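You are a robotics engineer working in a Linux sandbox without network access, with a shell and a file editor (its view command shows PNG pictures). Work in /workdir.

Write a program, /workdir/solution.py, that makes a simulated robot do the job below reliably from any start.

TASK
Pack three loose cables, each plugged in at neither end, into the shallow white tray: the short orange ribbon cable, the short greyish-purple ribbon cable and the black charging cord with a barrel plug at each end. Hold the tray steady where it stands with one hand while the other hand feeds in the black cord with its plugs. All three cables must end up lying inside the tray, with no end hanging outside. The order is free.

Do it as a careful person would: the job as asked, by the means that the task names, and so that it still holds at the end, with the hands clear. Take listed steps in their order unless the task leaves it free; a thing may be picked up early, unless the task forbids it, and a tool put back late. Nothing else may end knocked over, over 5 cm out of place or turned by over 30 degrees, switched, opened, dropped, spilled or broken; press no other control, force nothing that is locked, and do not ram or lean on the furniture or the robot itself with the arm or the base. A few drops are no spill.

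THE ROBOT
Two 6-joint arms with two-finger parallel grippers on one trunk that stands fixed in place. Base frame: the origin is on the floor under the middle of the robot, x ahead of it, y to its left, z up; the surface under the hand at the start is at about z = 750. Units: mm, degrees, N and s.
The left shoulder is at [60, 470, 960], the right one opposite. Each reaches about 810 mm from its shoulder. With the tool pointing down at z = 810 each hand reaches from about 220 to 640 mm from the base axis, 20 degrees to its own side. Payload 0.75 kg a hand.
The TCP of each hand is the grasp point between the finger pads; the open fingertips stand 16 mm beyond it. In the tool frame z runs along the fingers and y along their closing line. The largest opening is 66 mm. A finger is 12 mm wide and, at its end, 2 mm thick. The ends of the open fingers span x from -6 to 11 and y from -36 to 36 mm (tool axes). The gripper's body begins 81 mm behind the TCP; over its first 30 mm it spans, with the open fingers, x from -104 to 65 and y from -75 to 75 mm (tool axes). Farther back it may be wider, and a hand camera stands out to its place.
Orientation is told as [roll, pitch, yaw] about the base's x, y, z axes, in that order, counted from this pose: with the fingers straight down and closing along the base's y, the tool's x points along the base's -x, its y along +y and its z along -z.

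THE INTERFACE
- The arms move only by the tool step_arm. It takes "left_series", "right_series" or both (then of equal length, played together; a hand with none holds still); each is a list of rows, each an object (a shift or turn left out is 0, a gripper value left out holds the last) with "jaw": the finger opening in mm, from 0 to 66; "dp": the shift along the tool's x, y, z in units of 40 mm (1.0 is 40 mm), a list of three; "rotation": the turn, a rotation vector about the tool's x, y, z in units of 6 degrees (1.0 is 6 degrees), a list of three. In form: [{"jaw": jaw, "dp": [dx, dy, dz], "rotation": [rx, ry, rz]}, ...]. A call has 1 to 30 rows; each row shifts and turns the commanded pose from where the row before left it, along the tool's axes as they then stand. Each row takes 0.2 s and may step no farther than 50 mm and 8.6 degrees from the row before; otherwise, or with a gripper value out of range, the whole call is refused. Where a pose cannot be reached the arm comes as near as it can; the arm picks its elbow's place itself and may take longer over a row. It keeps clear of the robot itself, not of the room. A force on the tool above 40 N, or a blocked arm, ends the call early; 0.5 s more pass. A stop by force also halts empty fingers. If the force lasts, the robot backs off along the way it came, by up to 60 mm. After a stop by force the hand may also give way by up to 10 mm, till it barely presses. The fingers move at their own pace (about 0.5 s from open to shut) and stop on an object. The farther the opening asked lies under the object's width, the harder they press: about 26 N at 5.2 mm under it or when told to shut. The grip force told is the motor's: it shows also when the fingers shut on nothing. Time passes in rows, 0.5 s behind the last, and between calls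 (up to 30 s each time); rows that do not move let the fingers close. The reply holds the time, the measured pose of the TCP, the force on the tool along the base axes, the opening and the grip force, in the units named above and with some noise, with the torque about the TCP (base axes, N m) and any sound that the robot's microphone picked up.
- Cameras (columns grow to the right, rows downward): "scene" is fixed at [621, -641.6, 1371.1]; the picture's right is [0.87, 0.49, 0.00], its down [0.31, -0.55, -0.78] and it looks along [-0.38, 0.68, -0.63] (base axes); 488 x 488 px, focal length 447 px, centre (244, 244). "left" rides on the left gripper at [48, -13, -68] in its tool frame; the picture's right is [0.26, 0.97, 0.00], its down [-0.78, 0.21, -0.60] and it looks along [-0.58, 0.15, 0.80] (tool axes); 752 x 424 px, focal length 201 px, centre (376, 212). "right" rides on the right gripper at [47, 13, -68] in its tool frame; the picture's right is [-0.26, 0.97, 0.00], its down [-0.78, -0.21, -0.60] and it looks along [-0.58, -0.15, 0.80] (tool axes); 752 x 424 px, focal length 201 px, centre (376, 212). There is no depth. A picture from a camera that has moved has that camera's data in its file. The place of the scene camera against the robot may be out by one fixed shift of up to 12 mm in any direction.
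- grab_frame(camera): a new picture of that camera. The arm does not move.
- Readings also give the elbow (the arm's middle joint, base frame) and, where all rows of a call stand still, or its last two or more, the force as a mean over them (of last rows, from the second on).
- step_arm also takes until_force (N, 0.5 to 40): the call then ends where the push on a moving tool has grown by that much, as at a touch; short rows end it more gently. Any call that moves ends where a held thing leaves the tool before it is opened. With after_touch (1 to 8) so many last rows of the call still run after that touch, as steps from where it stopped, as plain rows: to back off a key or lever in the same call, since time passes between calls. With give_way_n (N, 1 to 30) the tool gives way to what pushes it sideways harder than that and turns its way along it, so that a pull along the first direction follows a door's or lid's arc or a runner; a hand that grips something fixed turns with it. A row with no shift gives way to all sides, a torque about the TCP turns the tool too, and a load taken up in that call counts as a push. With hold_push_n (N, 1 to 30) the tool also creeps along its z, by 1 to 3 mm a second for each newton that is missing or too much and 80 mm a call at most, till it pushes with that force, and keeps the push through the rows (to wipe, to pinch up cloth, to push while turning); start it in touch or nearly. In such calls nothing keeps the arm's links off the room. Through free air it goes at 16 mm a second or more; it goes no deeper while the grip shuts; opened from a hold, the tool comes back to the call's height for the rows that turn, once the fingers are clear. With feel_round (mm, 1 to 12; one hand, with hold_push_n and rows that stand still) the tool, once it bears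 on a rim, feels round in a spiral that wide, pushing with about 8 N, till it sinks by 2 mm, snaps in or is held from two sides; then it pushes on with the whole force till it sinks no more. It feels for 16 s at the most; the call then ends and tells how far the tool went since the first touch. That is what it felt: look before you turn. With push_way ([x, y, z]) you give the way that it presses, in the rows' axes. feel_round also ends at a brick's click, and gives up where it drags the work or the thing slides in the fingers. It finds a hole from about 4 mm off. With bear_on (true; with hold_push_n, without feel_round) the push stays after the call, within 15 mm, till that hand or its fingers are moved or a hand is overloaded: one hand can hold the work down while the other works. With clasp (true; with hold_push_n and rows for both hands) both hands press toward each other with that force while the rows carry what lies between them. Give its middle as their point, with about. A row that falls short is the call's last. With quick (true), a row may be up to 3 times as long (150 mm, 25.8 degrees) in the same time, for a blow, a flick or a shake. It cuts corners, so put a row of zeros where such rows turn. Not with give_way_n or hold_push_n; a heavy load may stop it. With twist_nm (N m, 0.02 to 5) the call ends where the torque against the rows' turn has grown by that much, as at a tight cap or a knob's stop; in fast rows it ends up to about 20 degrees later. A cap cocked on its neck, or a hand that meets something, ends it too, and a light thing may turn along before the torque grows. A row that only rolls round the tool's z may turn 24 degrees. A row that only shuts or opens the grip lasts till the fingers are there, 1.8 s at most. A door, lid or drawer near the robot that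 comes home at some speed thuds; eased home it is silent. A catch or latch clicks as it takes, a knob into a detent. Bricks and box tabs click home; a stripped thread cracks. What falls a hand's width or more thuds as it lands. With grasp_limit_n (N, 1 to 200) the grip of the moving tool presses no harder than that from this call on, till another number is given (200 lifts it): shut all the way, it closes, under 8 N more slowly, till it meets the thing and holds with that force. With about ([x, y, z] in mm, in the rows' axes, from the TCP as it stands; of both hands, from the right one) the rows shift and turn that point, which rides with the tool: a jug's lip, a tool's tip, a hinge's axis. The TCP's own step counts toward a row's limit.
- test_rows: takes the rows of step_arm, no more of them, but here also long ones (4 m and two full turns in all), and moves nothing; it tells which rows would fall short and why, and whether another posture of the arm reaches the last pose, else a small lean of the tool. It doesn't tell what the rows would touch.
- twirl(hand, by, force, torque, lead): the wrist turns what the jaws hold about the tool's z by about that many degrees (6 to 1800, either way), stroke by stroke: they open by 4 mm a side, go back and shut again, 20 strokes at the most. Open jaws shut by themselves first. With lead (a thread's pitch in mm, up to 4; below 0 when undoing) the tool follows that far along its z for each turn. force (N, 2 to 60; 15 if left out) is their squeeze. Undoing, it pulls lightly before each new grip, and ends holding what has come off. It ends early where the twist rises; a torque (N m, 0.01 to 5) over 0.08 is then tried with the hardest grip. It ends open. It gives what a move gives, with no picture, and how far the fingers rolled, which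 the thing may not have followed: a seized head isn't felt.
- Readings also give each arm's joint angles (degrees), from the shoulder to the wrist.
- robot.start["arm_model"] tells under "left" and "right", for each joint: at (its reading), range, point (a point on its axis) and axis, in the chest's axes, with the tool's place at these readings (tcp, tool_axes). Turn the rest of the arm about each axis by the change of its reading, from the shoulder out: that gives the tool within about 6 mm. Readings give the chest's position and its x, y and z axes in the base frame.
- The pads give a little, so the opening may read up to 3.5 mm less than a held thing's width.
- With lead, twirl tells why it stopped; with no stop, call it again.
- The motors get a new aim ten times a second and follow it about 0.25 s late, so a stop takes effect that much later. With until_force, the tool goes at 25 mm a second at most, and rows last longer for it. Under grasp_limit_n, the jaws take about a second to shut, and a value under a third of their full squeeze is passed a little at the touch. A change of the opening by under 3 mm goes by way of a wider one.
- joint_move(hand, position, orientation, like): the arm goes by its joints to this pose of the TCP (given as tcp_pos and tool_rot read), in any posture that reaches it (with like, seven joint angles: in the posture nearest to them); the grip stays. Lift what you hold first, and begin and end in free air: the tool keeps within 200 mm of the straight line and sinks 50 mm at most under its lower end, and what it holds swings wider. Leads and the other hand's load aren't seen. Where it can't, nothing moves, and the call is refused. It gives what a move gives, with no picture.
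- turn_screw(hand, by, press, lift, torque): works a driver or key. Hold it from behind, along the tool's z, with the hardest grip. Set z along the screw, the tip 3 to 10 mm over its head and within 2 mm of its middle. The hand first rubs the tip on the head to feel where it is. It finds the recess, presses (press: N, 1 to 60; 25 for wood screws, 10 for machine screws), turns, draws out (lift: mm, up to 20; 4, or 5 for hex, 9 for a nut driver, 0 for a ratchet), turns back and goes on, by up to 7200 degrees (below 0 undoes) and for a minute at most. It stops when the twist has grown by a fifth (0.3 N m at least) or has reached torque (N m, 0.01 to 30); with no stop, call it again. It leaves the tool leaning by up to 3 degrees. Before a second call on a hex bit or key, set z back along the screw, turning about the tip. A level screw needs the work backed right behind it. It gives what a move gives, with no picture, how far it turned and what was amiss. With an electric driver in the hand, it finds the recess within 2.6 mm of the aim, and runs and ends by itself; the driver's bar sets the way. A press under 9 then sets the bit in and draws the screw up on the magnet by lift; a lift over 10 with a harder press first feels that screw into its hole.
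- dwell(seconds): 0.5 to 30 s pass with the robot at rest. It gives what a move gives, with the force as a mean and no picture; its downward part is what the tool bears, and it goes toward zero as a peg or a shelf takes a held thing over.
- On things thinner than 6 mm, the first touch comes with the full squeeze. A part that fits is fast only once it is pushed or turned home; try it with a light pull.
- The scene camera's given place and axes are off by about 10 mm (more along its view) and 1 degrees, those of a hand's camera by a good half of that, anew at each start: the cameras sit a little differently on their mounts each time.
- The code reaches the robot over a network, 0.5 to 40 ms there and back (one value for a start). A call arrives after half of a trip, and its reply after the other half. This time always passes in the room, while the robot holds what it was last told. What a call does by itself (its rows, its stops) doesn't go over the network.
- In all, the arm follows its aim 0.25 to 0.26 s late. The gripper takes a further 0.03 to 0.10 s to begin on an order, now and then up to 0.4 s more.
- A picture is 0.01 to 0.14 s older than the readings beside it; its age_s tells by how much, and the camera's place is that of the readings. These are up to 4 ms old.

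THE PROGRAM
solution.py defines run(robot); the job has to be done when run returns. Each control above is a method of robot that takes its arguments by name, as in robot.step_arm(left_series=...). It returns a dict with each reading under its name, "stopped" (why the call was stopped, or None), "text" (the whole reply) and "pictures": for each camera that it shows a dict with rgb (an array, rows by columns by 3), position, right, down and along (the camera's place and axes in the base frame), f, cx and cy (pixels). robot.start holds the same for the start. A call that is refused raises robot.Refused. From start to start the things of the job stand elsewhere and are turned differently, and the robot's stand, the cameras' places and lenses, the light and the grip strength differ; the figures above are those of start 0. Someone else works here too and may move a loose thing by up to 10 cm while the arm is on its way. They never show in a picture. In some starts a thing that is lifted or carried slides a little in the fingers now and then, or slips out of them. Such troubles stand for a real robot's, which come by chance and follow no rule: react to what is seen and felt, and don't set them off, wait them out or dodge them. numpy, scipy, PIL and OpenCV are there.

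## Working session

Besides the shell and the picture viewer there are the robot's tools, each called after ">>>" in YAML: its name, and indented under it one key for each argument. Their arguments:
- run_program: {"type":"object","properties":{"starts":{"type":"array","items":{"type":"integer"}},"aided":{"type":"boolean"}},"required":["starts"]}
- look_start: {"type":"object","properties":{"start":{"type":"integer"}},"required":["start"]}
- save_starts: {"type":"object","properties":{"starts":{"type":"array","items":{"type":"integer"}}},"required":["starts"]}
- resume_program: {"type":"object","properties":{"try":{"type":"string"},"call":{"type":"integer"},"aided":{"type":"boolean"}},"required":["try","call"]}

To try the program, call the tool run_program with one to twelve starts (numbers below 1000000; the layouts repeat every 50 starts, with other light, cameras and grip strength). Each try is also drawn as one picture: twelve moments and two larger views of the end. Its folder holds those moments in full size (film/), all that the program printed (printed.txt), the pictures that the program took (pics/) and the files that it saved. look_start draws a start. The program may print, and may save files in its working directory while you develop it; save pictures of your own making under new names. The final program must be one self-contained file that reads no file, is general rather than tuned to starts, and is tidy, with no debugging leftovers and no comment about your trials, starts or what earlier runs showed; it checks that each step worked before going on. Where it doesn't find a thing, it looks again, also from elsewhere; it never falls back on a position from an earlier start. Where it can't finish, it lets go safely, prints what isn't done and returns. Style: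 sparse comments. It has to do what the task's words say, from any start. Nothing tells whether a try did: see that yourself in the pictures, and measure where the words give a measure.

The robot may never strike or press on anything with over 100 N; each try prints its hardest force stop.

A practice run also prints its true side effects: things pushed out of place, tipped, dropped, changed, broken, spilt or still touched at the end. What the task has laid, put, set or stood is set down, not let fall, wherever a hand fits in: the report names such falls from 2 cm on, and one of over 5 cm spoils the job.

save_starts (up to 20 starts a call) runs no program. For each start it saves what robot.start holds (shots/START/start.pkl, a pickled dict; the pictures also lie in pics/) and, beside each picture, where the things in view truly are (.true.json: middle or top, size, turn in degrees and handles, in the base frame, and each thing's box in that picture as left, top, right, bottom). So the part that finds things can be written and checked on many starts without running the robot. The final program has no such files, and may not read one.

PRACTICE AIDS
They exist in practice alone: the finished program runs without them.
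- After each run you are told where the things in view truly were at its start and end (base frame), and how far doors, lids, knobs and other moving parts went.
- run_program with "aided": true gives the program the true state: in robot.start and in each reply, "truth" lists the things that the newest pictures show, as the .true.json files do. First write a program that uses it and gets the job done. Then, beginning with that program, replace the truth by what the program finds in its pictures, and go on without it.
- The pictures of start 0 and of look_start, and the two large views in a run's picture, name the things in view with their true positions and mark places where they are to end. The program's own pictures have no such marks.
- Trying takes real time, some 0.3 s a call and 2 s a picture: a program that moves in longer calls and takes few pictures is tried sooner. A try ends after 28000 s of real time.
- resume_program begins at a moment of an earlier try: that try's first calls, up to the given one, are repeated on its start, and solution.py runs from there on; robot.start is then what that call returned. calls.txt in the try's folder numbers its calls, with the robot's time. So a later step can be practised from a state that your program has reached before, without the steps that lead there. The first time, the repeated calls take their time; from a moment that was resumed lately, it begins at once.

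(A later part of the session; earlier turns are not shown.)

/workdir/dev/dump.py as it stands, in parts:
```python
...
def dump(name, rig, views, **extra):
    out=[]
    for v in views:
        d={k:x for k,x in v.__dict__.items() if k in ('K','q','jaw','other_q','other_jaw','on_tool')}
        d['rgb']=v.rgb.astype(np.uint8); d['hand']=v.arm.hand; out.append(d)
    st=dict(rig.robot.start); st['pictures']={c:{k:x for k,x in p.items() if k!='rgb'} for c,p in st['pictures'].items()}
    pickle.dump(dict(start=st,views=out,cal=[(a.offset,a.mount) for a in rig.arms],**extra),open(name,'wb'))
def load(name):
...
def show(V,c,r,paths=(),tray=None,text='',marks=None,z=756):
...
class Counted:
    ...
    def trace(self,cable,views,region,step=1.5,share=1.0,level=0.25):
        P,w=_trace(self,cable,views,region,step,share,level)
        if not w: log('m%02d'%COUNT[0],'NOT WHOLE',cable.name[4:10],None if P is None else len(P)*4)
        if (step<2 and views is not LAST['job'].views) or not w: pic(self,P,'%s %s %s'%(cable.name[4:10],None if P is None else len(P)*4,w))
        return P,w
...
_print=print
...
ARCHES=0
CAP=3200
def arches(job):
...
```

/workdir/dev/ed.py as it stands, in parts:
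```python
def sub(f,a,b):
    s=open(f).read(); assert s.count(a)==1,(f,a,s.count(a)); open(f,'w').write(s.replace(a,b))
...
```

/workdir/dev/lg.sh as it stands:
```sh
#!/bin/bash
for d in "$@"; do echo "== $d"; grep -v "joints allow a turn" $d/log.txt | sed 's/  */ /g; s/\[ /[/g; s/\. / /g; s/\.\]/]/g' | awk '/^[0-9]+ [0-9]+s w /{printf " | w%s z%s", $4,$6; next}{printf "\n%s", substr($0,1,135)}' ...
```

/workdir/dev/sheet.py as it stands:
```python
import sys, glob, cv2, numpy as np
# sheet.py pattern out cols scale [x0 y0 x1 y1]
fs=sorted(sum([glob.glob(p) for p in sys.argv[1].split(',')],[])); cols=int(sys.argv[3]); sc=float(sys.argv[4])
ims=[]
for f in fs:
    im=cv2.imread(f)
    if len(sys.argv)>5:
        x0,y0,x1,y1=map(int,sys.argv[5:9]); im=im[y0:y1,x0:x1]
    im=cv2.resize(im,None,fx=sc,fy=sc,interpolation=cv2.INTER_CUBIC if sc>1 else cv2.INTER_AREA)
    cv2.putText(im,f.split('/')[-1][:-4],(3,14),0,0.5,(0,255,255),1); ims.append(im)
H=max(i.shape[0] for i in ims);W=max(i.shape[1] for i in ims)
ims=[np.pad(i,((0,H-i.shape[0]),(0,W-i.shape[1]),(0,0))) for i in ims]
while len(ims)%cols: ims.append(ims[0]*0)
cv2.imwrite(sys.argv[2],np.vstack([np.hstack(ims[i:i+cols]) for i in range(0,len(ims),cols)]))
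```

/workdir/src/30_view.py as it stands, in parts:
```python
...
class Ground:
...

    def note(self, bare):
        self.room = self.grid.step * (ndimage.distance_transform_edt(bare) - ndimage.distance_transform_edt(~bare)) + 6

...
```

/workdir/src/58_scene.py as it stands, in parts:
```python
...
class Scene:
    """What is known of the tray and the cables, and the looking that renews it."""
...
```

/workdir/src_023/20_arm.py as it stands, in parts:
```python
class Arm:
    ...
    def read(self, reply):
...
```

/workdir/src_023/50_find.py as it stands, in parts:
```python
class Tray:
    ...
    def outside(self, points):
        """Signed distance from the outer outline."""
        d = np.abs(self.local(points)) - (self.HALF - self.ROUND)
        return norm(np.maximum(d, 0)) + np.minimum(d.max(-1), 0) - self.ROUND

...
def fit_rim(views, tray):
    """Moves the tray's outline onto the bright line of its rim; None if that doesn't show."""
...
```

View /workdir/v/s.png

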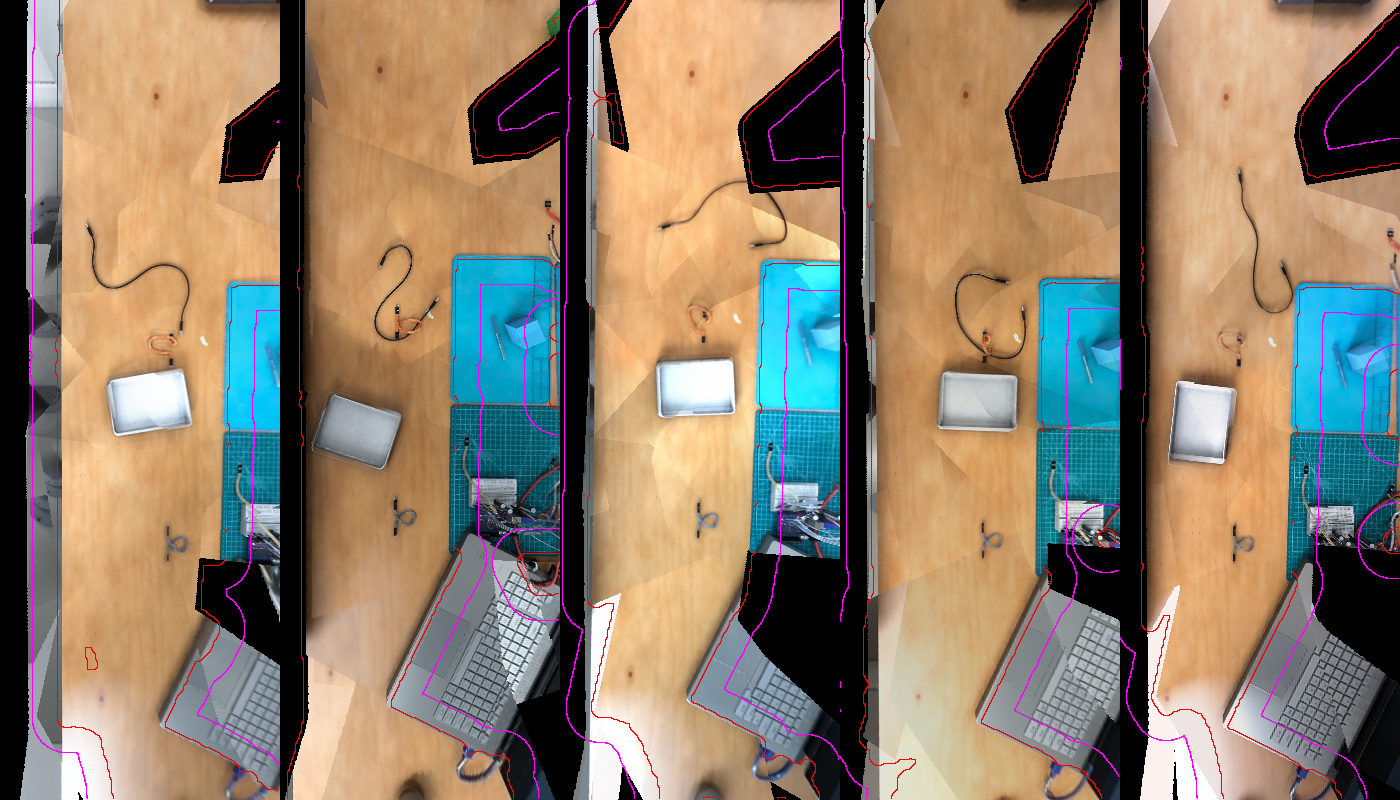

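```bash
cd /workdir; cat > /tmp/e6.py <<'E'
exec(open('dev/ed.py').read())
sub('src/30_view.py','''    def note(self, bare):
''','''    def note(self, wooden):
        labels = ndimage.label(wooden)[0]
        bare = labels == np.bincount(labels[wooden]).argmax()
''')
E
python3 /tmp/e6.py; sed -i 's/^CAP=3200/CAP=2400/' dev/dump.py; grep -n "^ARCHES\|^CAP" dev/dump.py; sh dev/mk.sh; awk 'length>120' src/*.py
```

```text
4:CAP=1900
164:ARCHES=0
165:CAP=2400
```

>>> run_program:
  starts: [84,53,57,61,76,70]
  aided: true

```text
start 84: the program ran to its end; ended at 865 s after 346 calls; force stops 0; side effects: none; picture: runs/025_start84/film.png
truly, at the start (base frame, mm): rainbow jumper ribbon middle [358.0, -7.0, 755.0]; cube tray middle [344.0, 148.0, 760.0], turned -97.0 degrees; purple jumper ribbon middle [369.0, 387.0, 754.0]; barrel plug middle [457.0, -171.0, 753.0], turned -157.0 degrees; barrel plug middle [351.0, -287.0, 753.0], turned -53.0 degrees; rainbow ribbon connector middle [360.0, -29.0, 752.0], turned -91.0 degrees; rainbow ribbon plug middle [360.0, 23.0, 752.0], turned 0.0 degrees; spare power lead middle [435.0, -213.0, 753.0]; mini screwdriver middle [560.0, 31.0, 756.0], turned -106.0 degrees; near silicone mat middle [568.0, 13.0, 752.0], turned -88.0 degrees; small blue cube middle [600.0, 11.0, 772.0], turned -113.0 degrees; purple ribbon connector middle [353.0, 357.0, 754.0], turned -90.0 degrees; white ribbon connector middle [496.0, 233.0, 753.0], turned -85.0 degrees; white jumper ribbon middle [498.0, 308.0, 771.0]; four-way jumper plug middle [664.0, -239.0, 751.0], turned -90.0 degrees; purple ribbon plug middle [353.0, 413.0, 754.0], turned 180.0 degrees
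truly, at the end (base frame, mm): rainbow jumper ribbon middle [369.0, 133.0, 761.0]; cube tray middle [339.0, 148.0, 760.0], turned -96.0 degrees; purple jumper ribbon middle [327.0, 170.0, 758.0]; barrel plug middle [373.0, 90.0, 757.0], turned -63.0 degrees; barrel plug middle [330.0, 167.0, 762.0], turned 91.0 degrees; navy ribbon plug middle [503.0, 361.0, 768.0], turned -89.0 degrees; white jumper ribbon middle [498.0, 308.0, 771.0]; white ribbon plug middle [521.0, 359.0, 768.0], turned -89.0 degrees; short capacitor middle [542.0, 353.0, 768.0], turned -89.0 degrees; grey jumper wire middle [564.0, 378.0, 792.0]; medium capacitor middle [552.0, 360.0, 769.0], turned -89.0 degrees; wired breadboard middle [541.0, 338.0, 756.0], turned -89.0 degrees; controller board middle [546.0, 392.0, 760.0], turned 91.0 degrees; navy jumper ribbon middle [580.0, 359.0, 792.0]; white ribbon connector middle [496.0, 233.0, 753.0], turned -85.0 degrees; spare power lead middle [333.0, 156.0, 765.0]
truly, parts that move: laptop space key slides from 0 (shut) to 1 (open) mm: -0 at the start, -0 to -0 on the way, -0 at the end; laptop alt key slides from 0 (shut) to 1 (open) mm: -0 at the start, -0 to -0 on the way, -0 at the end; laptop ctrl key slides from 0 (shut) to 1 (open) mm: -0 at the start, -0 to -0 on the way, -0 at the end; laptop fn key slides from 0 (shut) to 1 (open) mm: -0 at the start, -0 to -0 on the way, -0 at the end; laptop shift key slides from 0 (shut) to 1 (open) mm: -0 at the start, -0 to -0 on the way, -0 at the end; laptop left key slides from 0 (shut) to 1 (open) mm: -0 at the start, -0 to -0 on the way, -0 at the end; laptop b key slides from 0 (shut) to 1 (open) mm: -0 at the start, -0 to -0 on the way, -0 at the end; laptop v key slides from 0 (shut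) to 1 (open) mm: -0 at the start, -0 to -0 on the way, -0 at the end
Setback: the fingers have missed their grip
All three cables lie in the tray.

start 53: the program ran to its end; ended at 909 s after 366 calls; force stops 0; side effects: none; picture: runs/025_start53/film.png
truly, at the start (base frame, mm): rainbow jumper ribbon middle [443.0, -11.0, 757.0]; cube tray middle [412.0, 105.0, 760.0], turned -9.0 degrees; purple jumper ribbon middle [469.0, 387.0, 754.0]; barrel plug middle [479.0, -45.0, 753.0], turned 93.0 degrees; barrel plug middle [295.0, -240.0, 753.0], turned -114.0 degrees; spare power lead middle [399.0, -146.0, 753.0]; rainbow ribbon connector middle [460.0, -29.0, 751.0], turned -89.0 degrees; rainbow ribbon plug middle [460.0, 23.0, 751.0], turned 179.0 degrees; purple ribbon connector middle [453.0, 357.0, 754.0], turned -90.0 degrees; purple ribbon plug middle [453.0, 413.0, 754.0], turned 180.0 degrees; white ribbon connector middle [596.0, 234.0, 753.0], turned -85.0 degrees; white jumper ribbon middle [598.0, 309.0, 771.0]; wired breadboard middle [641.0, 338.0, 756.0], turned -89.0 degrees; grey jumper wire middle [664.0, 378.0, 792.0]; navy jumper ribbon middle [680.0, 359.0, 792.0]; green craft mat middle [672.0, 314.0, 751.0], turned -89.0 degrees
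truly, at the end (base frame, mm): rainbow jumper ribbon middle [444.0, 73.0, 761.0]; cube tray middle [407.0, 105.0, 760.0], turned -10.0 degrees; purple jumper ribbon middle [374.0, 102.0, 757.0]; barrel plug middle [400.0, 63.0, 757.0], turned -40.0 degrees; barrel plug middle [411.0, 99.0, 758.0], turned 114.0 degrees; white jumper ribbon middle [598.0, 309.0, 771.0]; purple ribbon plug middle [343.0, 107.0, 758.0], turned -133.0 degrees; spare power lead middle [389.0, 95.0, 762.0]; white ribbon connector middle [596.0, 234.0, 753.0], turned -85.0 degrees; rainbow ribbon plug middle [463.0, 106.0, 755.0], turned 172.0 degrees; wired breadboard middle [641.0, 338.0, 756.0], turned -89.0 degrees; grey jumper wire middle [664.0, 378.0, 792.0]; purple ribbon connector middle [381.0, 69.0, 759.0], turned -49.0 degrees; controller board middle [646.0, 392.0, 760.0], turned 91.0 degrees; navy jumper ribbon middle [680.0, 359.0, 792.0]; tall capacitor middle [679.0, 354.0, 774.0], turned -89.0 degrees
truly, parts that move: number pad send key slides from 0 (shut) to 1 (open) mm: -0 at the start, -0 to -0 on the way, -0 at the end; number pad delete key slides from 0 (shut) to 1 (open) mm: -0 at the start, -0 to -0 on the way, -0 at the end; laptop space key slides from 0 (shut) to 1 (open) mm: -0 at the start, -0 to -0 on the way, -0 at the end; laptop left key slides from 0 (shut) to 1 (open) mm: -0 at the start, -0 to -0 on the way, -0 at the end
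Setback: the fingers have missed their grip
All three cables lie in the tray.

start 57: the program ran to its end; ended at 1156 s after 469 calls; force stops 0; side effects: none; picture: runs/025_start57/film.png
truly, at the start (base frame, mm): rainbow jumper ribbon middle [380.0, -50.0, 760.0]; cube tray middle [280.0, 164.0, 760.0], turned -161.0 degrees; purple jumper ribbon middle [369.0, 337.0, 754.0]; barrel plug middle [435.0, -91.0, 753.0], turned -53.0 degrees; barrel plug middle [331.0, -173.0, 753.0], turned 114.0 degrees; spare power lead middle [363.0, -102.0, 753.0]; rainbow ribbon connector middle [361.0, -79.0, 752.0], turned -90.0 degrees; rainbow ribbon plug middle [360.0, -27.0, 752.0], turned -179.0 degrees; purple ribbon connector middle [353.0, 307.0, 754.0], turned -90.0 degrees; white jumper ribbon middle [498.0, 258.0, 771.0]; purple ribbon plug middle [353.0, 363.0, 754.0], turned 180.0 degrees; white ribbon connector middle [496.0, 183.0, 753.0], turned -85.0 degrees; grey jumper wire middle [564.0, 328.0, 792.0]; navy jumper ribbon middle [580.0, 309.0, 792.0]; medium capacitor middle [552.0, 310.0, 769.0], turned -89.0 degrees; wired breadboard middle [541.0, 288.0, 756.0], turned -89.0 degrees
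truly, at the end (base frame, mm): rainbow jumper ribbon middle [278.0, 141.0, 764.0]; cube tray middle [283.0, 159.0, 760.0], turned -161.0 degrees; purple jumper ribbon middle [333.0, 159.0, 758.0]; barrel plug middle [313.0, 130.0, 759.0], turned -87.0 degrees; barrel plug middle [307.0, 171.0, 762.0], turned -47.0 degrees; navy ribbon plug middle [503.0, 311.0, 768.0], turned -89.0 degrees; white ribbon plug middle [521.0, 309.0, 768.0], turned -89.0 degrees; white jumper ribbon middle [498.0, 258.0, 771.0]; purple ribbon plug middle [320.0, 185.0, 758.0], turned 171.0 degrees; grey jumper wire middle [564.0, 328.0, 792.0]; short capacitor middle [542.0, 303.0, 768.0], turned -89.0 degrees; spare power lead middle [287.0, 177.0, 763.0]; controller board middle [546.0, 342.0, 760.0], turned 91.0 degrees; medium capacitor middle [552.0, 310.0, 769.0], turned -89.0 degrees; laptop right key middle [540.0, 484.0, 768.0], slid to -0.0 (shut 0.0, open 1.0); number pad zero key middle [551.0, 463.0, 768.0], slid to -0.0 (shut 0.0, open 1.0)
truly, parts that move: number pad delete key slides from 0 (shut) to 1 (open) mm: -0 at the start, -0 to -0 on the way, -0 at the end; number pad zero key slides from 0 (shut) to 1 (open) mm: -0 at the start, -0 to -0 on the way, -0 at the end; laptop right key slides from 0 (shut) to 1 (open) mm: -0 at the start, -0 to -0 on the way, -0 at the end; laptop down key slides from 0 (shut) to 1 (open) mm: -0 at the start, -0 to -0 on the way, -0 at the end; laptop left key slides from 0 (shut) to 1 (open) mm: -0 at the start, -0 to -0 on the way, -0 at the end; laptop space key slides from 0 (shut) to 1 (open) mm: -0 at the start, -0 to -0 on the way, -0 at the end; laptop alt key slides from 0 (shut) to 1 (open) mm: -0 at the start, -0 to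 -0 on the way, -0 at the end; laptop fn key slides from 0 (shut) to 1 (open) mm: -0 at the start, -0 to -0 on the way, -0 at the end
All three cables lie in the tray.

start 61: the program ran to its end; ended at 1010 s after 408 calls; force stops 0; side effects: none; picture: runs/025_start61/film.png
truly, at the start (base frame, mm): rainbow jumper ribbon middle [399.0, -68.0, 755.0]; cube tray middle [391.0, 70.0, 760.0], turned 177.0 degrees; purple jumper ribbon middle [419.0, 337.0, 754.0]; barrel plug middle [513.0, -216.0, 753.0], turned 173.0 degrees; barrel plug middle [327.0, -251.0, 753.0], turned 162.0 degrees; rainbow ribbon plug middle [409.0, -26.0, 751.0], turned -179.0 degrees; purple ribbon connector middle [403.0, 307.0, 754.0], turned -90.0 degrees; white ribbon connector middle [546.0, 183.0, 753.0], turned -85.0 degrees; rainbow ribbon connector middle [411.0, -79.0, 751.0], turned -90.0 degrees; white jumper ribbon middle [548.0, 258.0, 771.0]; purple ribbon plug middle [403.0, 363.0, 754.0], turned 180.0 degrees; wired breadboard middle [591.0, 288.0, 756.0], turned -89.0 degrees; spare power lead middle [482.0, -290.0, 753.0]; mini screwdriver middle [610.0, -19.0, 756.0], turned -106.0 degrees; grey jumper wire middle [614.0, 328.0, 792.0]; green craft mat middle [622.0, 264.0, 751.0], turned -89.0 degrees
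truly, at the end (base frame, mm): rainbow jumper ribbon middle [406.0, 48.0, 759.0]; cube tray middle [390.0, 70.0, 760.0], turned 177.0 degrees; purple jumper ribbon middle [348.0, 56.0, 759.0]; barrel plug middle [385.0, 58.0, 760.0], turned -41.0 degrees; barrel plug middle [384.0, 37.0, 758.0], turned 155.0 degrees; navy ribbon plug middle [553.0, 311.0, 768.0], turned -89.0 degrees; violet ribbon plug middle [560.0, 306.0, 768.0], turned -89.0 degrees; white jumper ribbon middle [548.0, 258.0, 771.0]; white ribbon plug middle [571.0, 309.0, 768.0], turned -89.0 degrees; controller board middle [596.0, 342.0, 760.0], turned 91.0 degrees; laptop right key middle [590.0, 484.0, 768.0], slid to -0.0 (shut 0.0, open 1.0); wired breadboard middle [591.0, 288.0, 756.0], turned -89.0 degrees; navy jumper ribbon middle [630.0, 309.0, 792.0]; laptop up key middle [598.0, 509.0, 768.0], slid to -0.0 (shut 0.0, open 1.0); white ribbon connector middle [546.0, 183.0, 753.0], turned -85.0 degrees; laptop middle [565.0, 572.0, 759.0], turned 26.0 degrees
truly, parts that move: laptop left key slides from 0 (shut) to 1 (open) mm: -0 at the start, -0 to -0 on the way, -0 at the end; laptop altgr key slides from 0 (shut) to 1 (open) mm: -0 at the start, -0 to -0 on the way, -0 at the end; number pad zero key slides from 0 (shut) to 1 (open) mm: -0 at the start, -0 to -0 on the way, -0 at the end; laptop down key slides from 0 (shut) to 1 (open) mm: -0 at the start, -0 to -0 on the way, -0 at the end; laptop right key slides from 0 (shut) to 1 (open) mm: -0 at the start, -0 to -0 on the way, -0 at the end; number pad delete key slides from 0 (shut) to 1 (open) mm: -0 at the start, -0 to -0 on the way, -0 at the end; laptop slash key slides from 0 (shut) to 1 (open) mm: -0 at the start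, -0 to -0 on the way, -0 at the end; laptop dot key slides from 0 (shut) to 1 (open) mm: -0 at the start, -0 to -0 on the way, -0 at the end
All three cables lie in the tray.

start 76: the program ran to its end; ended at 766 s after 312 calls; force stops 0; side effects: none; picture: runs/025_start76/film.png
truly, at the start (base frame, mm): rainbow jumper ribbon middle [346.0, -16.0, 756.0]; cube tray middle [285.0, 147.0, 760.0], turned -84.0 degrees; purple jumper ribbon middle [369.0, 387.0, 754.0]; barrel plug middle [447.0, -165.0, 753.0], turned -115.0 degrees; barrel plug middle [358.0, -350.0, 753.0], turned -100.0 degrees; white ribbon connector middle [496.0, 233.0, 753.0], turned -85.0 degrees; white jumper ribbon middle [498.0, 308.0, 771.0]; rainbow ribbon plug middle [360.0, 23.0, 751.0], turned 179.0 degrees; spare power lead middle [404.0, -178.0, 754.0]; purple ribbon connector middle [353.0, 357.0, 754.0], turned -90.0 degrees; rainbow ribbon connector middle [360.0, -29.0, 751.0], turned -90.0 degrees; navy ribbon plug middle [503.0, 361.0, 768.0], turned -89.0 degrees; violet ribbon plug middle [510.0, 356.0, 768.0], turned -89.0 degrees; white ribbon plug middle [521.0, 359.0, 768.0], turned -89.0 degrees; short capacitor middle [542.0, 353.0, 768.0], turned -89.0 degrees; wired breadboard middle [541.0, 338.0, 756.0], turned -89.0 degrees
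truly, at the end (base frame, mm): rainbow jumper ribbon middle [271.0, 169.0, 759.0]; cube tray middle [284.0, 147.0, 760.0], turned -84.0 degrees; purple jumper ribbon middle [296.0, 110.0, 758.0]; barrel plug middle [303.0, 124.0, 757.0], turned -100.0 degrees; barrel plug middle [264.0, 165.0, 758.0], turned 135.0 degrees; navy ribbon plug middle [503.0, 361.0, 768.0], turned -89.0 degrees; white jumper ribbon middle [498.0, 308.0, 771.0]; white ribbon plug middle [521.0, 359.0, 768.0], turned -89.0 degrees; rainbow ribbon plug middle [297.0, 203.0, 763.0], turned 105.0 degrees; short capacitor middle [542.0, 353.0, 768.0], turned -89.0 degrees; grey jumper wire middle [564.0, 378.0, 792.0]; medium capacitor middle [552.0, 360.0, 769.0], turned -89.0 degrees; wired breadboard middle [541.0, 338.0, 756.0], turned -89.0 degrees; controller board middle [546.0, 392.0, 760.0], turned 91.0 degrees; navy jumper ribbon middle [580.0, 359.0, 792.0]; white ribbon connector middle [496.0, 233.0, 753.0], turned -85.0 degrees
truly, parts that move: number pad delete key slides from 0 (shut) to 1 (open) mm: -0 at the start, -0 to -0 on the way, -0 at the end; number pad send key slides from 0 (shut) to 1 (open) mm: -0 at the start, -0 to -0 on the way, -0 at the end; number pad zero key slides from 0 (shut) to 1 (open) mm: -0 at the start, -0 to -0 on the way, -0 at the end; number pad three key slides from 0 (shut) to 1 (open) mm: -0 at the start, -0 to -0 on the way, -0 at the end; laptop down key slides from 0 (shut) to 1 (open) mm: -0 at the start, -0 to -0 on the way, -0 at the end; laptop alt key slides from 0 (shut) to 1 (open) mm: -0 at the start, -0 to -0 on the way, -0 at the end; laptop fn key slides from 0 (shut) to 1 (open) mm: -0 at the start, -0 to -0 on the way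, -0 at the end; laptop space key slides from 0 (shut) to 1 (open) mm: -0 at the start, -0 to -0 on the way, -0 at the end
All three cables lie in the tray.

start 70: the program crashed; ended at 2420 s after 837 calls; force stops 0; side effects: none; picture: runs/025_start70/film.png
truly, at the start (base frame, mm): rainbow jumper ribbon middle [413.0, -8.0, 770.0]; cube tray middle [392.0, 110.0, 760.0], turned -177.0 degrees; purple jumper ribbon middle [419.0, 387.0, 754.0]; barrel plug middle [488.0, -68.0, 753.0], turned -98.0 degrees; barrel plug middle [448.0, -133.0, 753.0], turned 11.0 degrees; spare power lead middle [411.0, -55.0, 753.0]; rainbow ribbon connector middle [410.0, -29.0, 752.0], turned -89.0 degrees; rainbow ribbon plug middle [409.0, 23.0, 752.0], turned -4.0 degrees; purple ribbon connector middle [403.0, 357.0, 754.0], turned -90.0 degrees; white ribbon connector middle [546.0, 234.0, 753.0], turned -85.0 degrees; white jumper ribbon middle [548.0, 309.0, 771.0]; purple ribbon plug middle [403.0, 413.0, 754.0], turned 180.0 degrees; navy ribbon plug middle [553.0, 361.0, 768.0], turned -89.0 degrees; violet ribbon plug middle [560.0, 356.0, 768.0], turned -89.0 degrees; white ribbon plug middle [571.0, 359.0, 768.0], turned -89.0 degrees; mini screwdriver middle [610.0, 31.0, 756.0], turned -106.0 degrees
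truly, at the end (base frame, mm): rainbow jumper ribbon middle [376.0, 137.0, 763.0]; cube tray middle [373.0, 118.0, 760.0], turned -176.0 degrees; purple jumper ribbon middle [339.0, 111.0, 758.0]; barrel plug middle [305.0, -172.0, 754.0], turned -150.0 degrees; barrel plug middle [360.0, 93.0, 757.0], turned -82.0 degrees; navy ribbon plug middle [553.0, 361.0, 768.0], turned -89.0 degrees; white jumper ribbon middle [548.0, 309.0, 771.0]; violet ribbon plug middle [560.0, 356.0, 768.0], turned -89.0 degrees; white ribbon plug middle [571.0, 359.0, 768.0], turned -89.0 degrees; purple ribbon plug middle [358.0, 136.0, 758.0], turned 104.0 degrees; short capacitor middle [592.0, 353.0, 768.0], turned -89.0 degrees; purple ribbon connector middle [315.0, 129.0, 758.0], turned 173.0 degrees; grey jumper wire middle [614.0, 378.0, 792.0]; rainbow ribbon connector middle [359.0, 126.0, 758.0], turned 171.0 degrees; medium capacitor middle [602.0, 361.0, 769.0], turned -89.0 degrees; white ribbon connector middle [546.0, 234.0, 753.0], turned -85.0 degrees
truly, parts that move: number pad delete key slides from 0 (shut) to 1 (open) mm: -0 at the start, -0 to -0 on the way, -0 at the end; parts scale tare button slides from 0 (shut) to 2 (open) mm: -0 at the start, -0 to -0 on the way, -0 at the end
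ld of the black cord
Setback: there is no way to take hold of the black cord
Setback: there is no way to take hold of the black cord
Traceback (most recent call last):
  File "solution.py", line 2135, in run
    _run(robot)
    ~~~~^^^^^^^
  File "solution.py", line 1966, in run
    undone = job.work()
  File "solution.py", line 1957, in work
    stray, undone = self.attempt(self.make_round, stray) or (None, undone)
                    ~~~~~~~~~~~~^^^^^^^^^^^^^^^^^^^^^^^^
  File "solution.py", line 1556, in attempt
    return step(*arguments)
  File "solution.py", line 1937, in make_round
    self.attempt(self.feed_cord, stray)
    ~~~~~~~~~~~~^^^^^^^^^^^^^^^^^^^^^^^
  File "solution.py", line 1556, in attempt
    return step(*arguments)
  File "solution.py", line 1917, in feed_cord
    stray = self.next_stray(stray.run if failures or len(stray.run) > 70 else None)
  File "solution.py", line 2087, in nxt
    s=_next(self,*a)
  File "solution.py", line 1855, in next_stray
    self.views = views = scene.see_tray(also, least=7)
                         ~~~~~~~~~~~~~~^^^^^^^^^^^^^^^
  File "solution.py", line 1231, in see_tray
    views += self.look(np.vstack([ring(self.tray.centre, radius), also]), least)
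             ~~~~~~~~~^^^^^^^^^^^^^^^^^^^^^^^^^^^^^^^^^^^^^^^^^^^^^^^^^^^^^^^^^^
  File "solution.py", line 1226, in look
    return watch(rig, arm, points, least)
  File "solution.py", line 855, in watch
    rig.travel(arm, q[i], jaw=0, speed=36.0, wait=1)
    ~~~~~~~~~~^^^^^^^^^^^^^^^^^^^^^^^^^^^^^^^^^^^^^^
  File "solution.py", line 719, in travel
    self.play({arm: path}, speed, jaw, wait)
    ~~~~~~~~~^^^^^^^^^^^^^^^^^^^^^^^^^^^^^^^
  File "solution.py", line 589, in play
    self.send(rows)
    ~~~~~~~~~^^^^^^
  File "solution.py", line 2032, in _logged
    _send(self,rows,**o); ok=True
    ~~~~~^^^^^^^^^^^^^^^
  File "solution.py", line 551, in send
    reply = self.robot.step_arm(**{arm.hand + '_series': r[i:i + 30] for arm, r in rows.items()}, **options)
  File "solution.py", line 2049, in f
    if LAST['clock']>CAP and not LAST.get('capped'): LAST['capped']=1; log('CAP'); raise RuntimeError('dev cap')
                                                                                   ^^^^^^^^^^^^^^^^^^^^^^^^^^^^^
RuntimeError: dev cap
```

```bash
cd /workdir; N=90 dev/lg.sh runs/025_start70; python3 dev/sheet.py 'runs/025_start70/m*.png' v/s.png 6 0.7
```

```text
== runs/025_start70

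38 101s stow purple l cost 0.0 [437.6 370.4 750 ] [375.2 97.8] yaw 35 +0 [0 0] [0 0] | w0.3 z0.9
48 115s Setback: stopped in row 4 (left hand): the held thing left the tool; the commanded pose is now the measured one
70 163s stow purple l cost 0.0 [424.4 390.8 750 ] [367.2 97.3] yaw 21 -60 [0 0] [0 0] | w0.0 z-0.4
92 215s untangle orange l cost 0.5 [402.1 -27.3 779.7] [402.1 -27.3] yaw -72 +0 [-7 14] [-7 14] | w0.4 z-4.6
100 232s untangle black r cost 2.7 [488 -66.4 750 ] [370 -543.4] yaw -106 +2 [-7 -35] [0 0] | w4.9 z-1.1
146 325s m04 NOT WHOLE orange None
157 353s m05 NOT WHOLE orange None
168 383s m06 NOT WHOLE orange None
179 411s hand_over orange r cost 0.0 [415.2 -252.3 752.5] [300 -30] yaw 163 +0 [0 0] [0 0] | w1.9 z-1.0
218 498s m09 NOT WHOLE black 204
228 541s untangle orange l cost 0.1 [298.7 -24.2 753.6] [298.7 -24.2] yaw -43 +0 [-7 7] [-7 7] | w1.8 z-0.9
235 553s untangle black r cost 0.0 [370.8 -321.5 750 ] [320 -547.2] yaw -118 +15 [0 0] [0 0] | w5.5 z-0.4
262 604s m11 NOT WHOLE black 436
279 657s stow orange l cost 0.4 [326 -29.7 753.2] [420.3 99 ] yaw 92 -30 [0 7] [0 7] | w0.0 z-1.6
302 715s fetch black r cost 0.0 [294.9 -228.1 750 ] [300 -4.3] yaw 23 -114 [0 0] [0 0] | w5.2 z-0.5
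325 758s m15 NOT WHOLE black 440
332 784s fetch black l cost 0.6 [302 -14.4 750 ] [263.4 185.2] yaw 286 -16 [0 0] [7 0] | w5.5 z-1.2
379 900s m18 black 0..107/108 out269 h9 tray [387.8 105.2] 3
387 931s hold [463.1 83.9 766.8] w 2.3 lean 55
387 931s wind_in black l cost 5.3 [271.2 176.6 750 ] [372.7 90.2] yaw 282 +213 [7 0] [0 21] | w5.6 z-0.1
425 1047s m19 black 39..105/106 out220 h21 tray [386.4 107 ] 3
425 1047s wind_in black l cost 19.4 [301.7 -164.1 750 ] [396.9 83.2] yaw -148 +172 [-7 28] [-28 7]
434 1087s Setback: the fingers have missed their grip
457 1133s m20 black 38..106/107 out227 h23 tray [386.8 107.2] 3
457 1133s wind_in black l cost 23.1 [306.2 -171.6 750 ] [398.1 83.7] yaw -148 +174 [0 35] [-28 7]
467 1172s Setback: the fingers have missed their grip
470 1176s TEXT left hand out of reach, approached as far as the arm can: row 2 (row 2: the arm would meet the other arm; short by 8.0 m
490 1217s m21 black 38..105/106 out227 h21 tray [386.6 106.9] 3
516 1292s m22 black 39..106/107 out224 h21 tray [383.9 105.2] 2
524 1321s hold [311.3 77.2 766.6] w 2.1 lean 50
524 1321s Setback: there is no way to take hold of the black cord
545 1384s m23 black 39..106/107 out227 h21 tray [382.4 108.3] 2
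545 1384s Setback: there is no way to take hold of the black cord
565 1461s m24 black 39..106/107 out227 h21 tray [382.5 108.3] 3
592 1552s m25 black 39..107/108 out225 h21 tray [381.3 106.7] 3
600 1586s hold [310.1 76.3 762.3] w 2.3 lean 30
600 1586s Setback: there is no way to take hold of the black cord
620 1648s m26 black 0..80/81 out226 h17 tray [381.4 107.1] 2
620 1648s Setback: there is no way to take hold of the black cord
640 1719s m27 black 0..81/82 out228 h19 tray [381.7 107.7] 2
667 1808s m28 black 39..107/108 out225 h21 tray [381.1 107.7] 3
673 1835s hold [308.9 78.6 766.6] w 2.1 lean 50
673 1835s Setback: there is no way to take hold of the black cord
694 1895s m29 black 0..80/81 out229 h18 tray [379.8 110.4] 3
694 1895s Setback: there is no way to take hold of the black cord
717 1983s m30 black 38..105/106 out229 h21 tray [378.8 110.4] 3
743 2069s m31 black 38..107/108 out230 h21 tray [378.8 109.9] 3
749 2103s hold [307.3 81.2 767 ] w 2.1 lean 50
749 2103s Setback: there is no way to take hold of the black cord
770 2172s m32 black 38..107/108 out230 h23 tray [377.7 112 ] 3
770 2172s Setback: there is no way to take hold of the black cord
790 2257s m33 black 0..79/80 out232 h18 tray [377.1 112.6] 3
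816 2346s m34 black 38..106/107 out229 h22 tray [376.6 112 ] 3
822 2376s hold [303.1 83.3 766.6] w 2.0 lean 50
822 2376s Setback: there is no way to take hold of the black cord
831 2403s CAP
```

View /workdir/v/s.png

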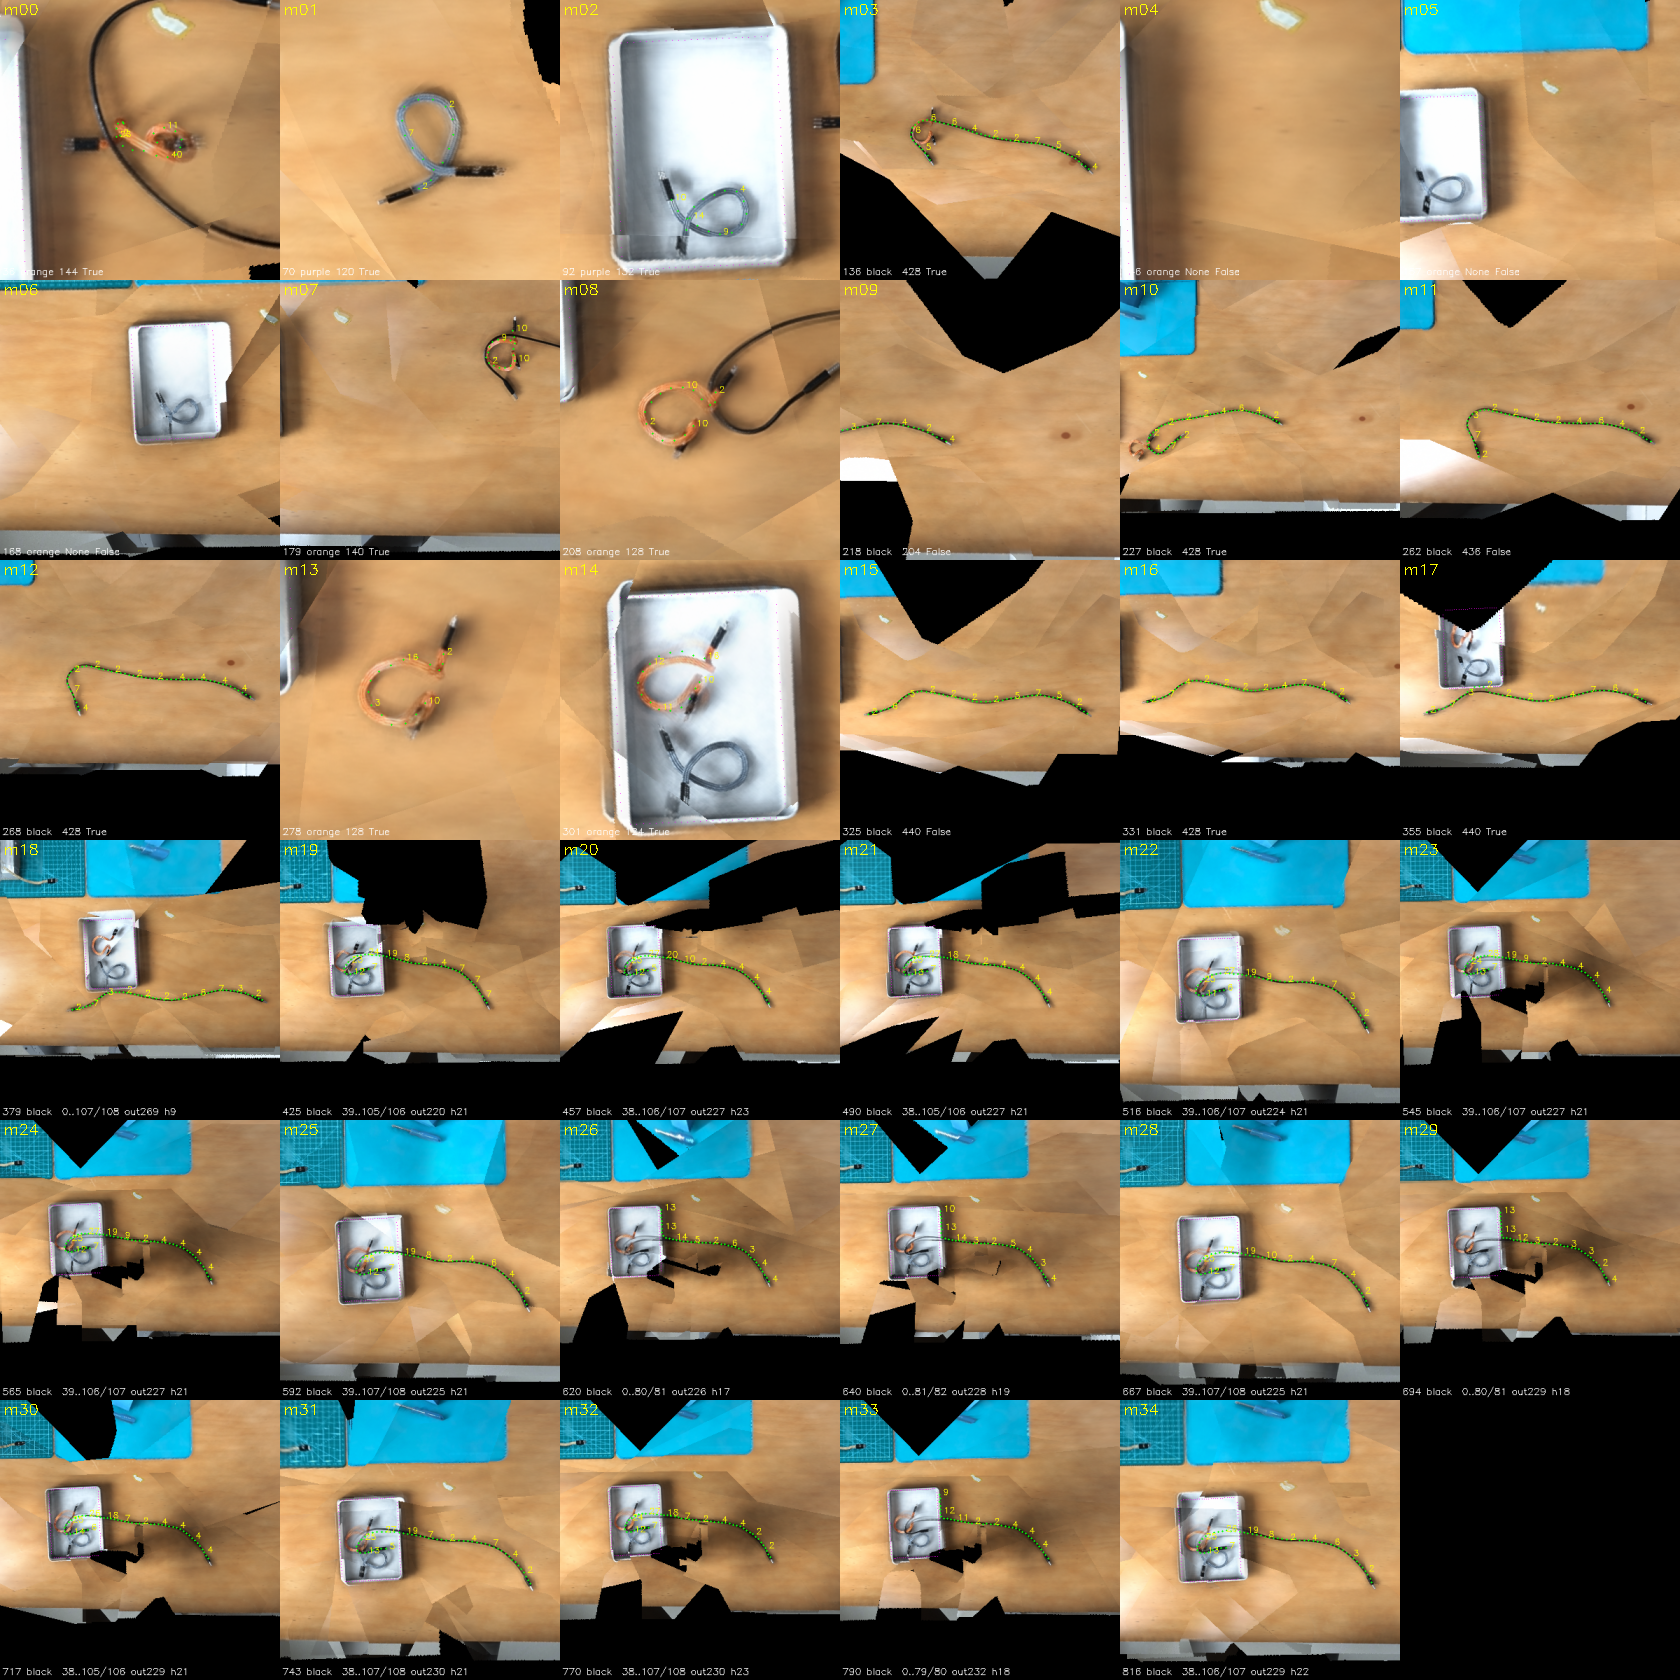

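```bash
cd /workdir; cat > /tmp/t5.py <<'E'
import sys,glob
exec(''.join(open(f).read() for f in sorted(glob.glob('/workdir/src/*.py')))+open('/workdir/dev/dump.py').read())
rig,V,D=load('runs/025_start70/v17.pkl'); sc=Scene(rig); sc.tray=Tray(*D['tray']); _print(D['tray'])
P,w=sc.trace(sc.cord,V,D['region']); _print(sc.tray.outside(P).round()[(sc.tray.outside(P)<15)], P[sc.tray.outside(P)<15][:,2].round())
t=fit_rim(V,sc.tray); _print(t and (t.centre,t.yaw, t.outside(P).min()))
os.chdir('v/t'); show(V,sc.tray.centre,130,[P],sc.tray)
E
python3 /tmp/t5.py; for k in wind_in tuck_in lay_over; do echo $k; grep -h -A1 " $k " runs/02[0-5]*/log.txt | awk -v k=$k '$3==k{c=$7; getline; printf "%s%s ", c, ($3=="w"?"":"!")}' | tr ' ' '\n' | sort -n | tr '\n' ' '; echo; done; ls runs/025_start70/*.pkl | grep stage
```

```text
(np.float64(388.44790877106755), np.float64(105.45171730601118), np.float64(2.5649585556020456))
[14. 12. 10.  8.  6.  3.  1. -1. -3. -3. -4. -4. -2.  1.  4.  6.  9. 10. 10. 11. 12. 13. 14.] [756. 755. 754. 753. 752. 752. 752. 752. 752. 752. 752. 752. 752. 752. 752. 752. 752. 752. 752. 752. 752. 752. 752.]
(array([388.7, 105.8, 750. ]), np.float64(2.4492030452981237), np.float64(-3.7099245275867503))
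wind_in
0.1 0.3 0.9 1.1 1.4 1.4 1.8! 2.3 2.9 3.7 3.8 3.8 3.9 4.1 4.3 4.3 4.6 4.7 4.7 4.9 5.0 5.3 5.8 5.8 6.0 6.0 6.3 6.4 6.8 7.1 7.3 7.3 7.6 7.7 7.9 8.0 11.0 11.5 11.6 11.7 12.5 12.5 13.6 17.7 19.4! 23.1! 24.0 35.4 
tuck_in
0.1 0.1 0.1 0.2 0.3 0.3 0.3 0.3 0.6 0.6 0.6 0.7 0.7 0.9 1.1 1.2 1.3 1.4! 1.5 1.6 1.6 1.7 1.8 1.8 2.0 2.0 2.1 2.6 2.8 3.1 3.5! 3.7 4.3! 4.9 5.2 5.4 6.5 6.6 7.3 9.0! 9.2! 9.2! 9.4 
lay_over
0.0 0.2 0.3! 0.9 1.0 1.3 1.5 1.5 1.8 2.1 
runs/025_start70/stage_227_untangle.pkl
runs/025_start70/stage_278_stow.pkl
runs/025_start70/stage_301_fetch.pkl
runs/025_start70/stage_331_fetch.pkl
runs/025_start70/stage_36_stow.pkl
runs/025_start70/stage_379_hold.pkl
runs/025_start70/stage_387_feed.pkl
runs/025_start70/stage_425_feed.pkl
runs/025_start70/stage_457_feed.pkl
runs/025_start70/stage_516_hold.pkl
runs/025_start70/stage_524_feed.pkl
runs/025_start70/stage_545_feed.pkl
runs/025_start70/stage_592_hold.pkl
runs/025_start70/stage_600_feed.pkl
runs/025_start70/stage_620_feed.pkl
runs/025_start70/stage_667_hold.pkl
runs/025_start70/stage_673_feed.pkl
runs/025_start70/stage_694_feed.pkl
runs/025_start70/stage_70_stow.pkl
runs/025_start70/stage_743_hold.pkl
runs/025_start70/stage_749_feed.pkl
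runs/025_start70/stage_770_feed.pkl
runs/025_start70/stage_816_hold.pkl
runs/025_start70/stage_822_feed.pkl
runs/025_start70/stage_92_untangle.pkl
```

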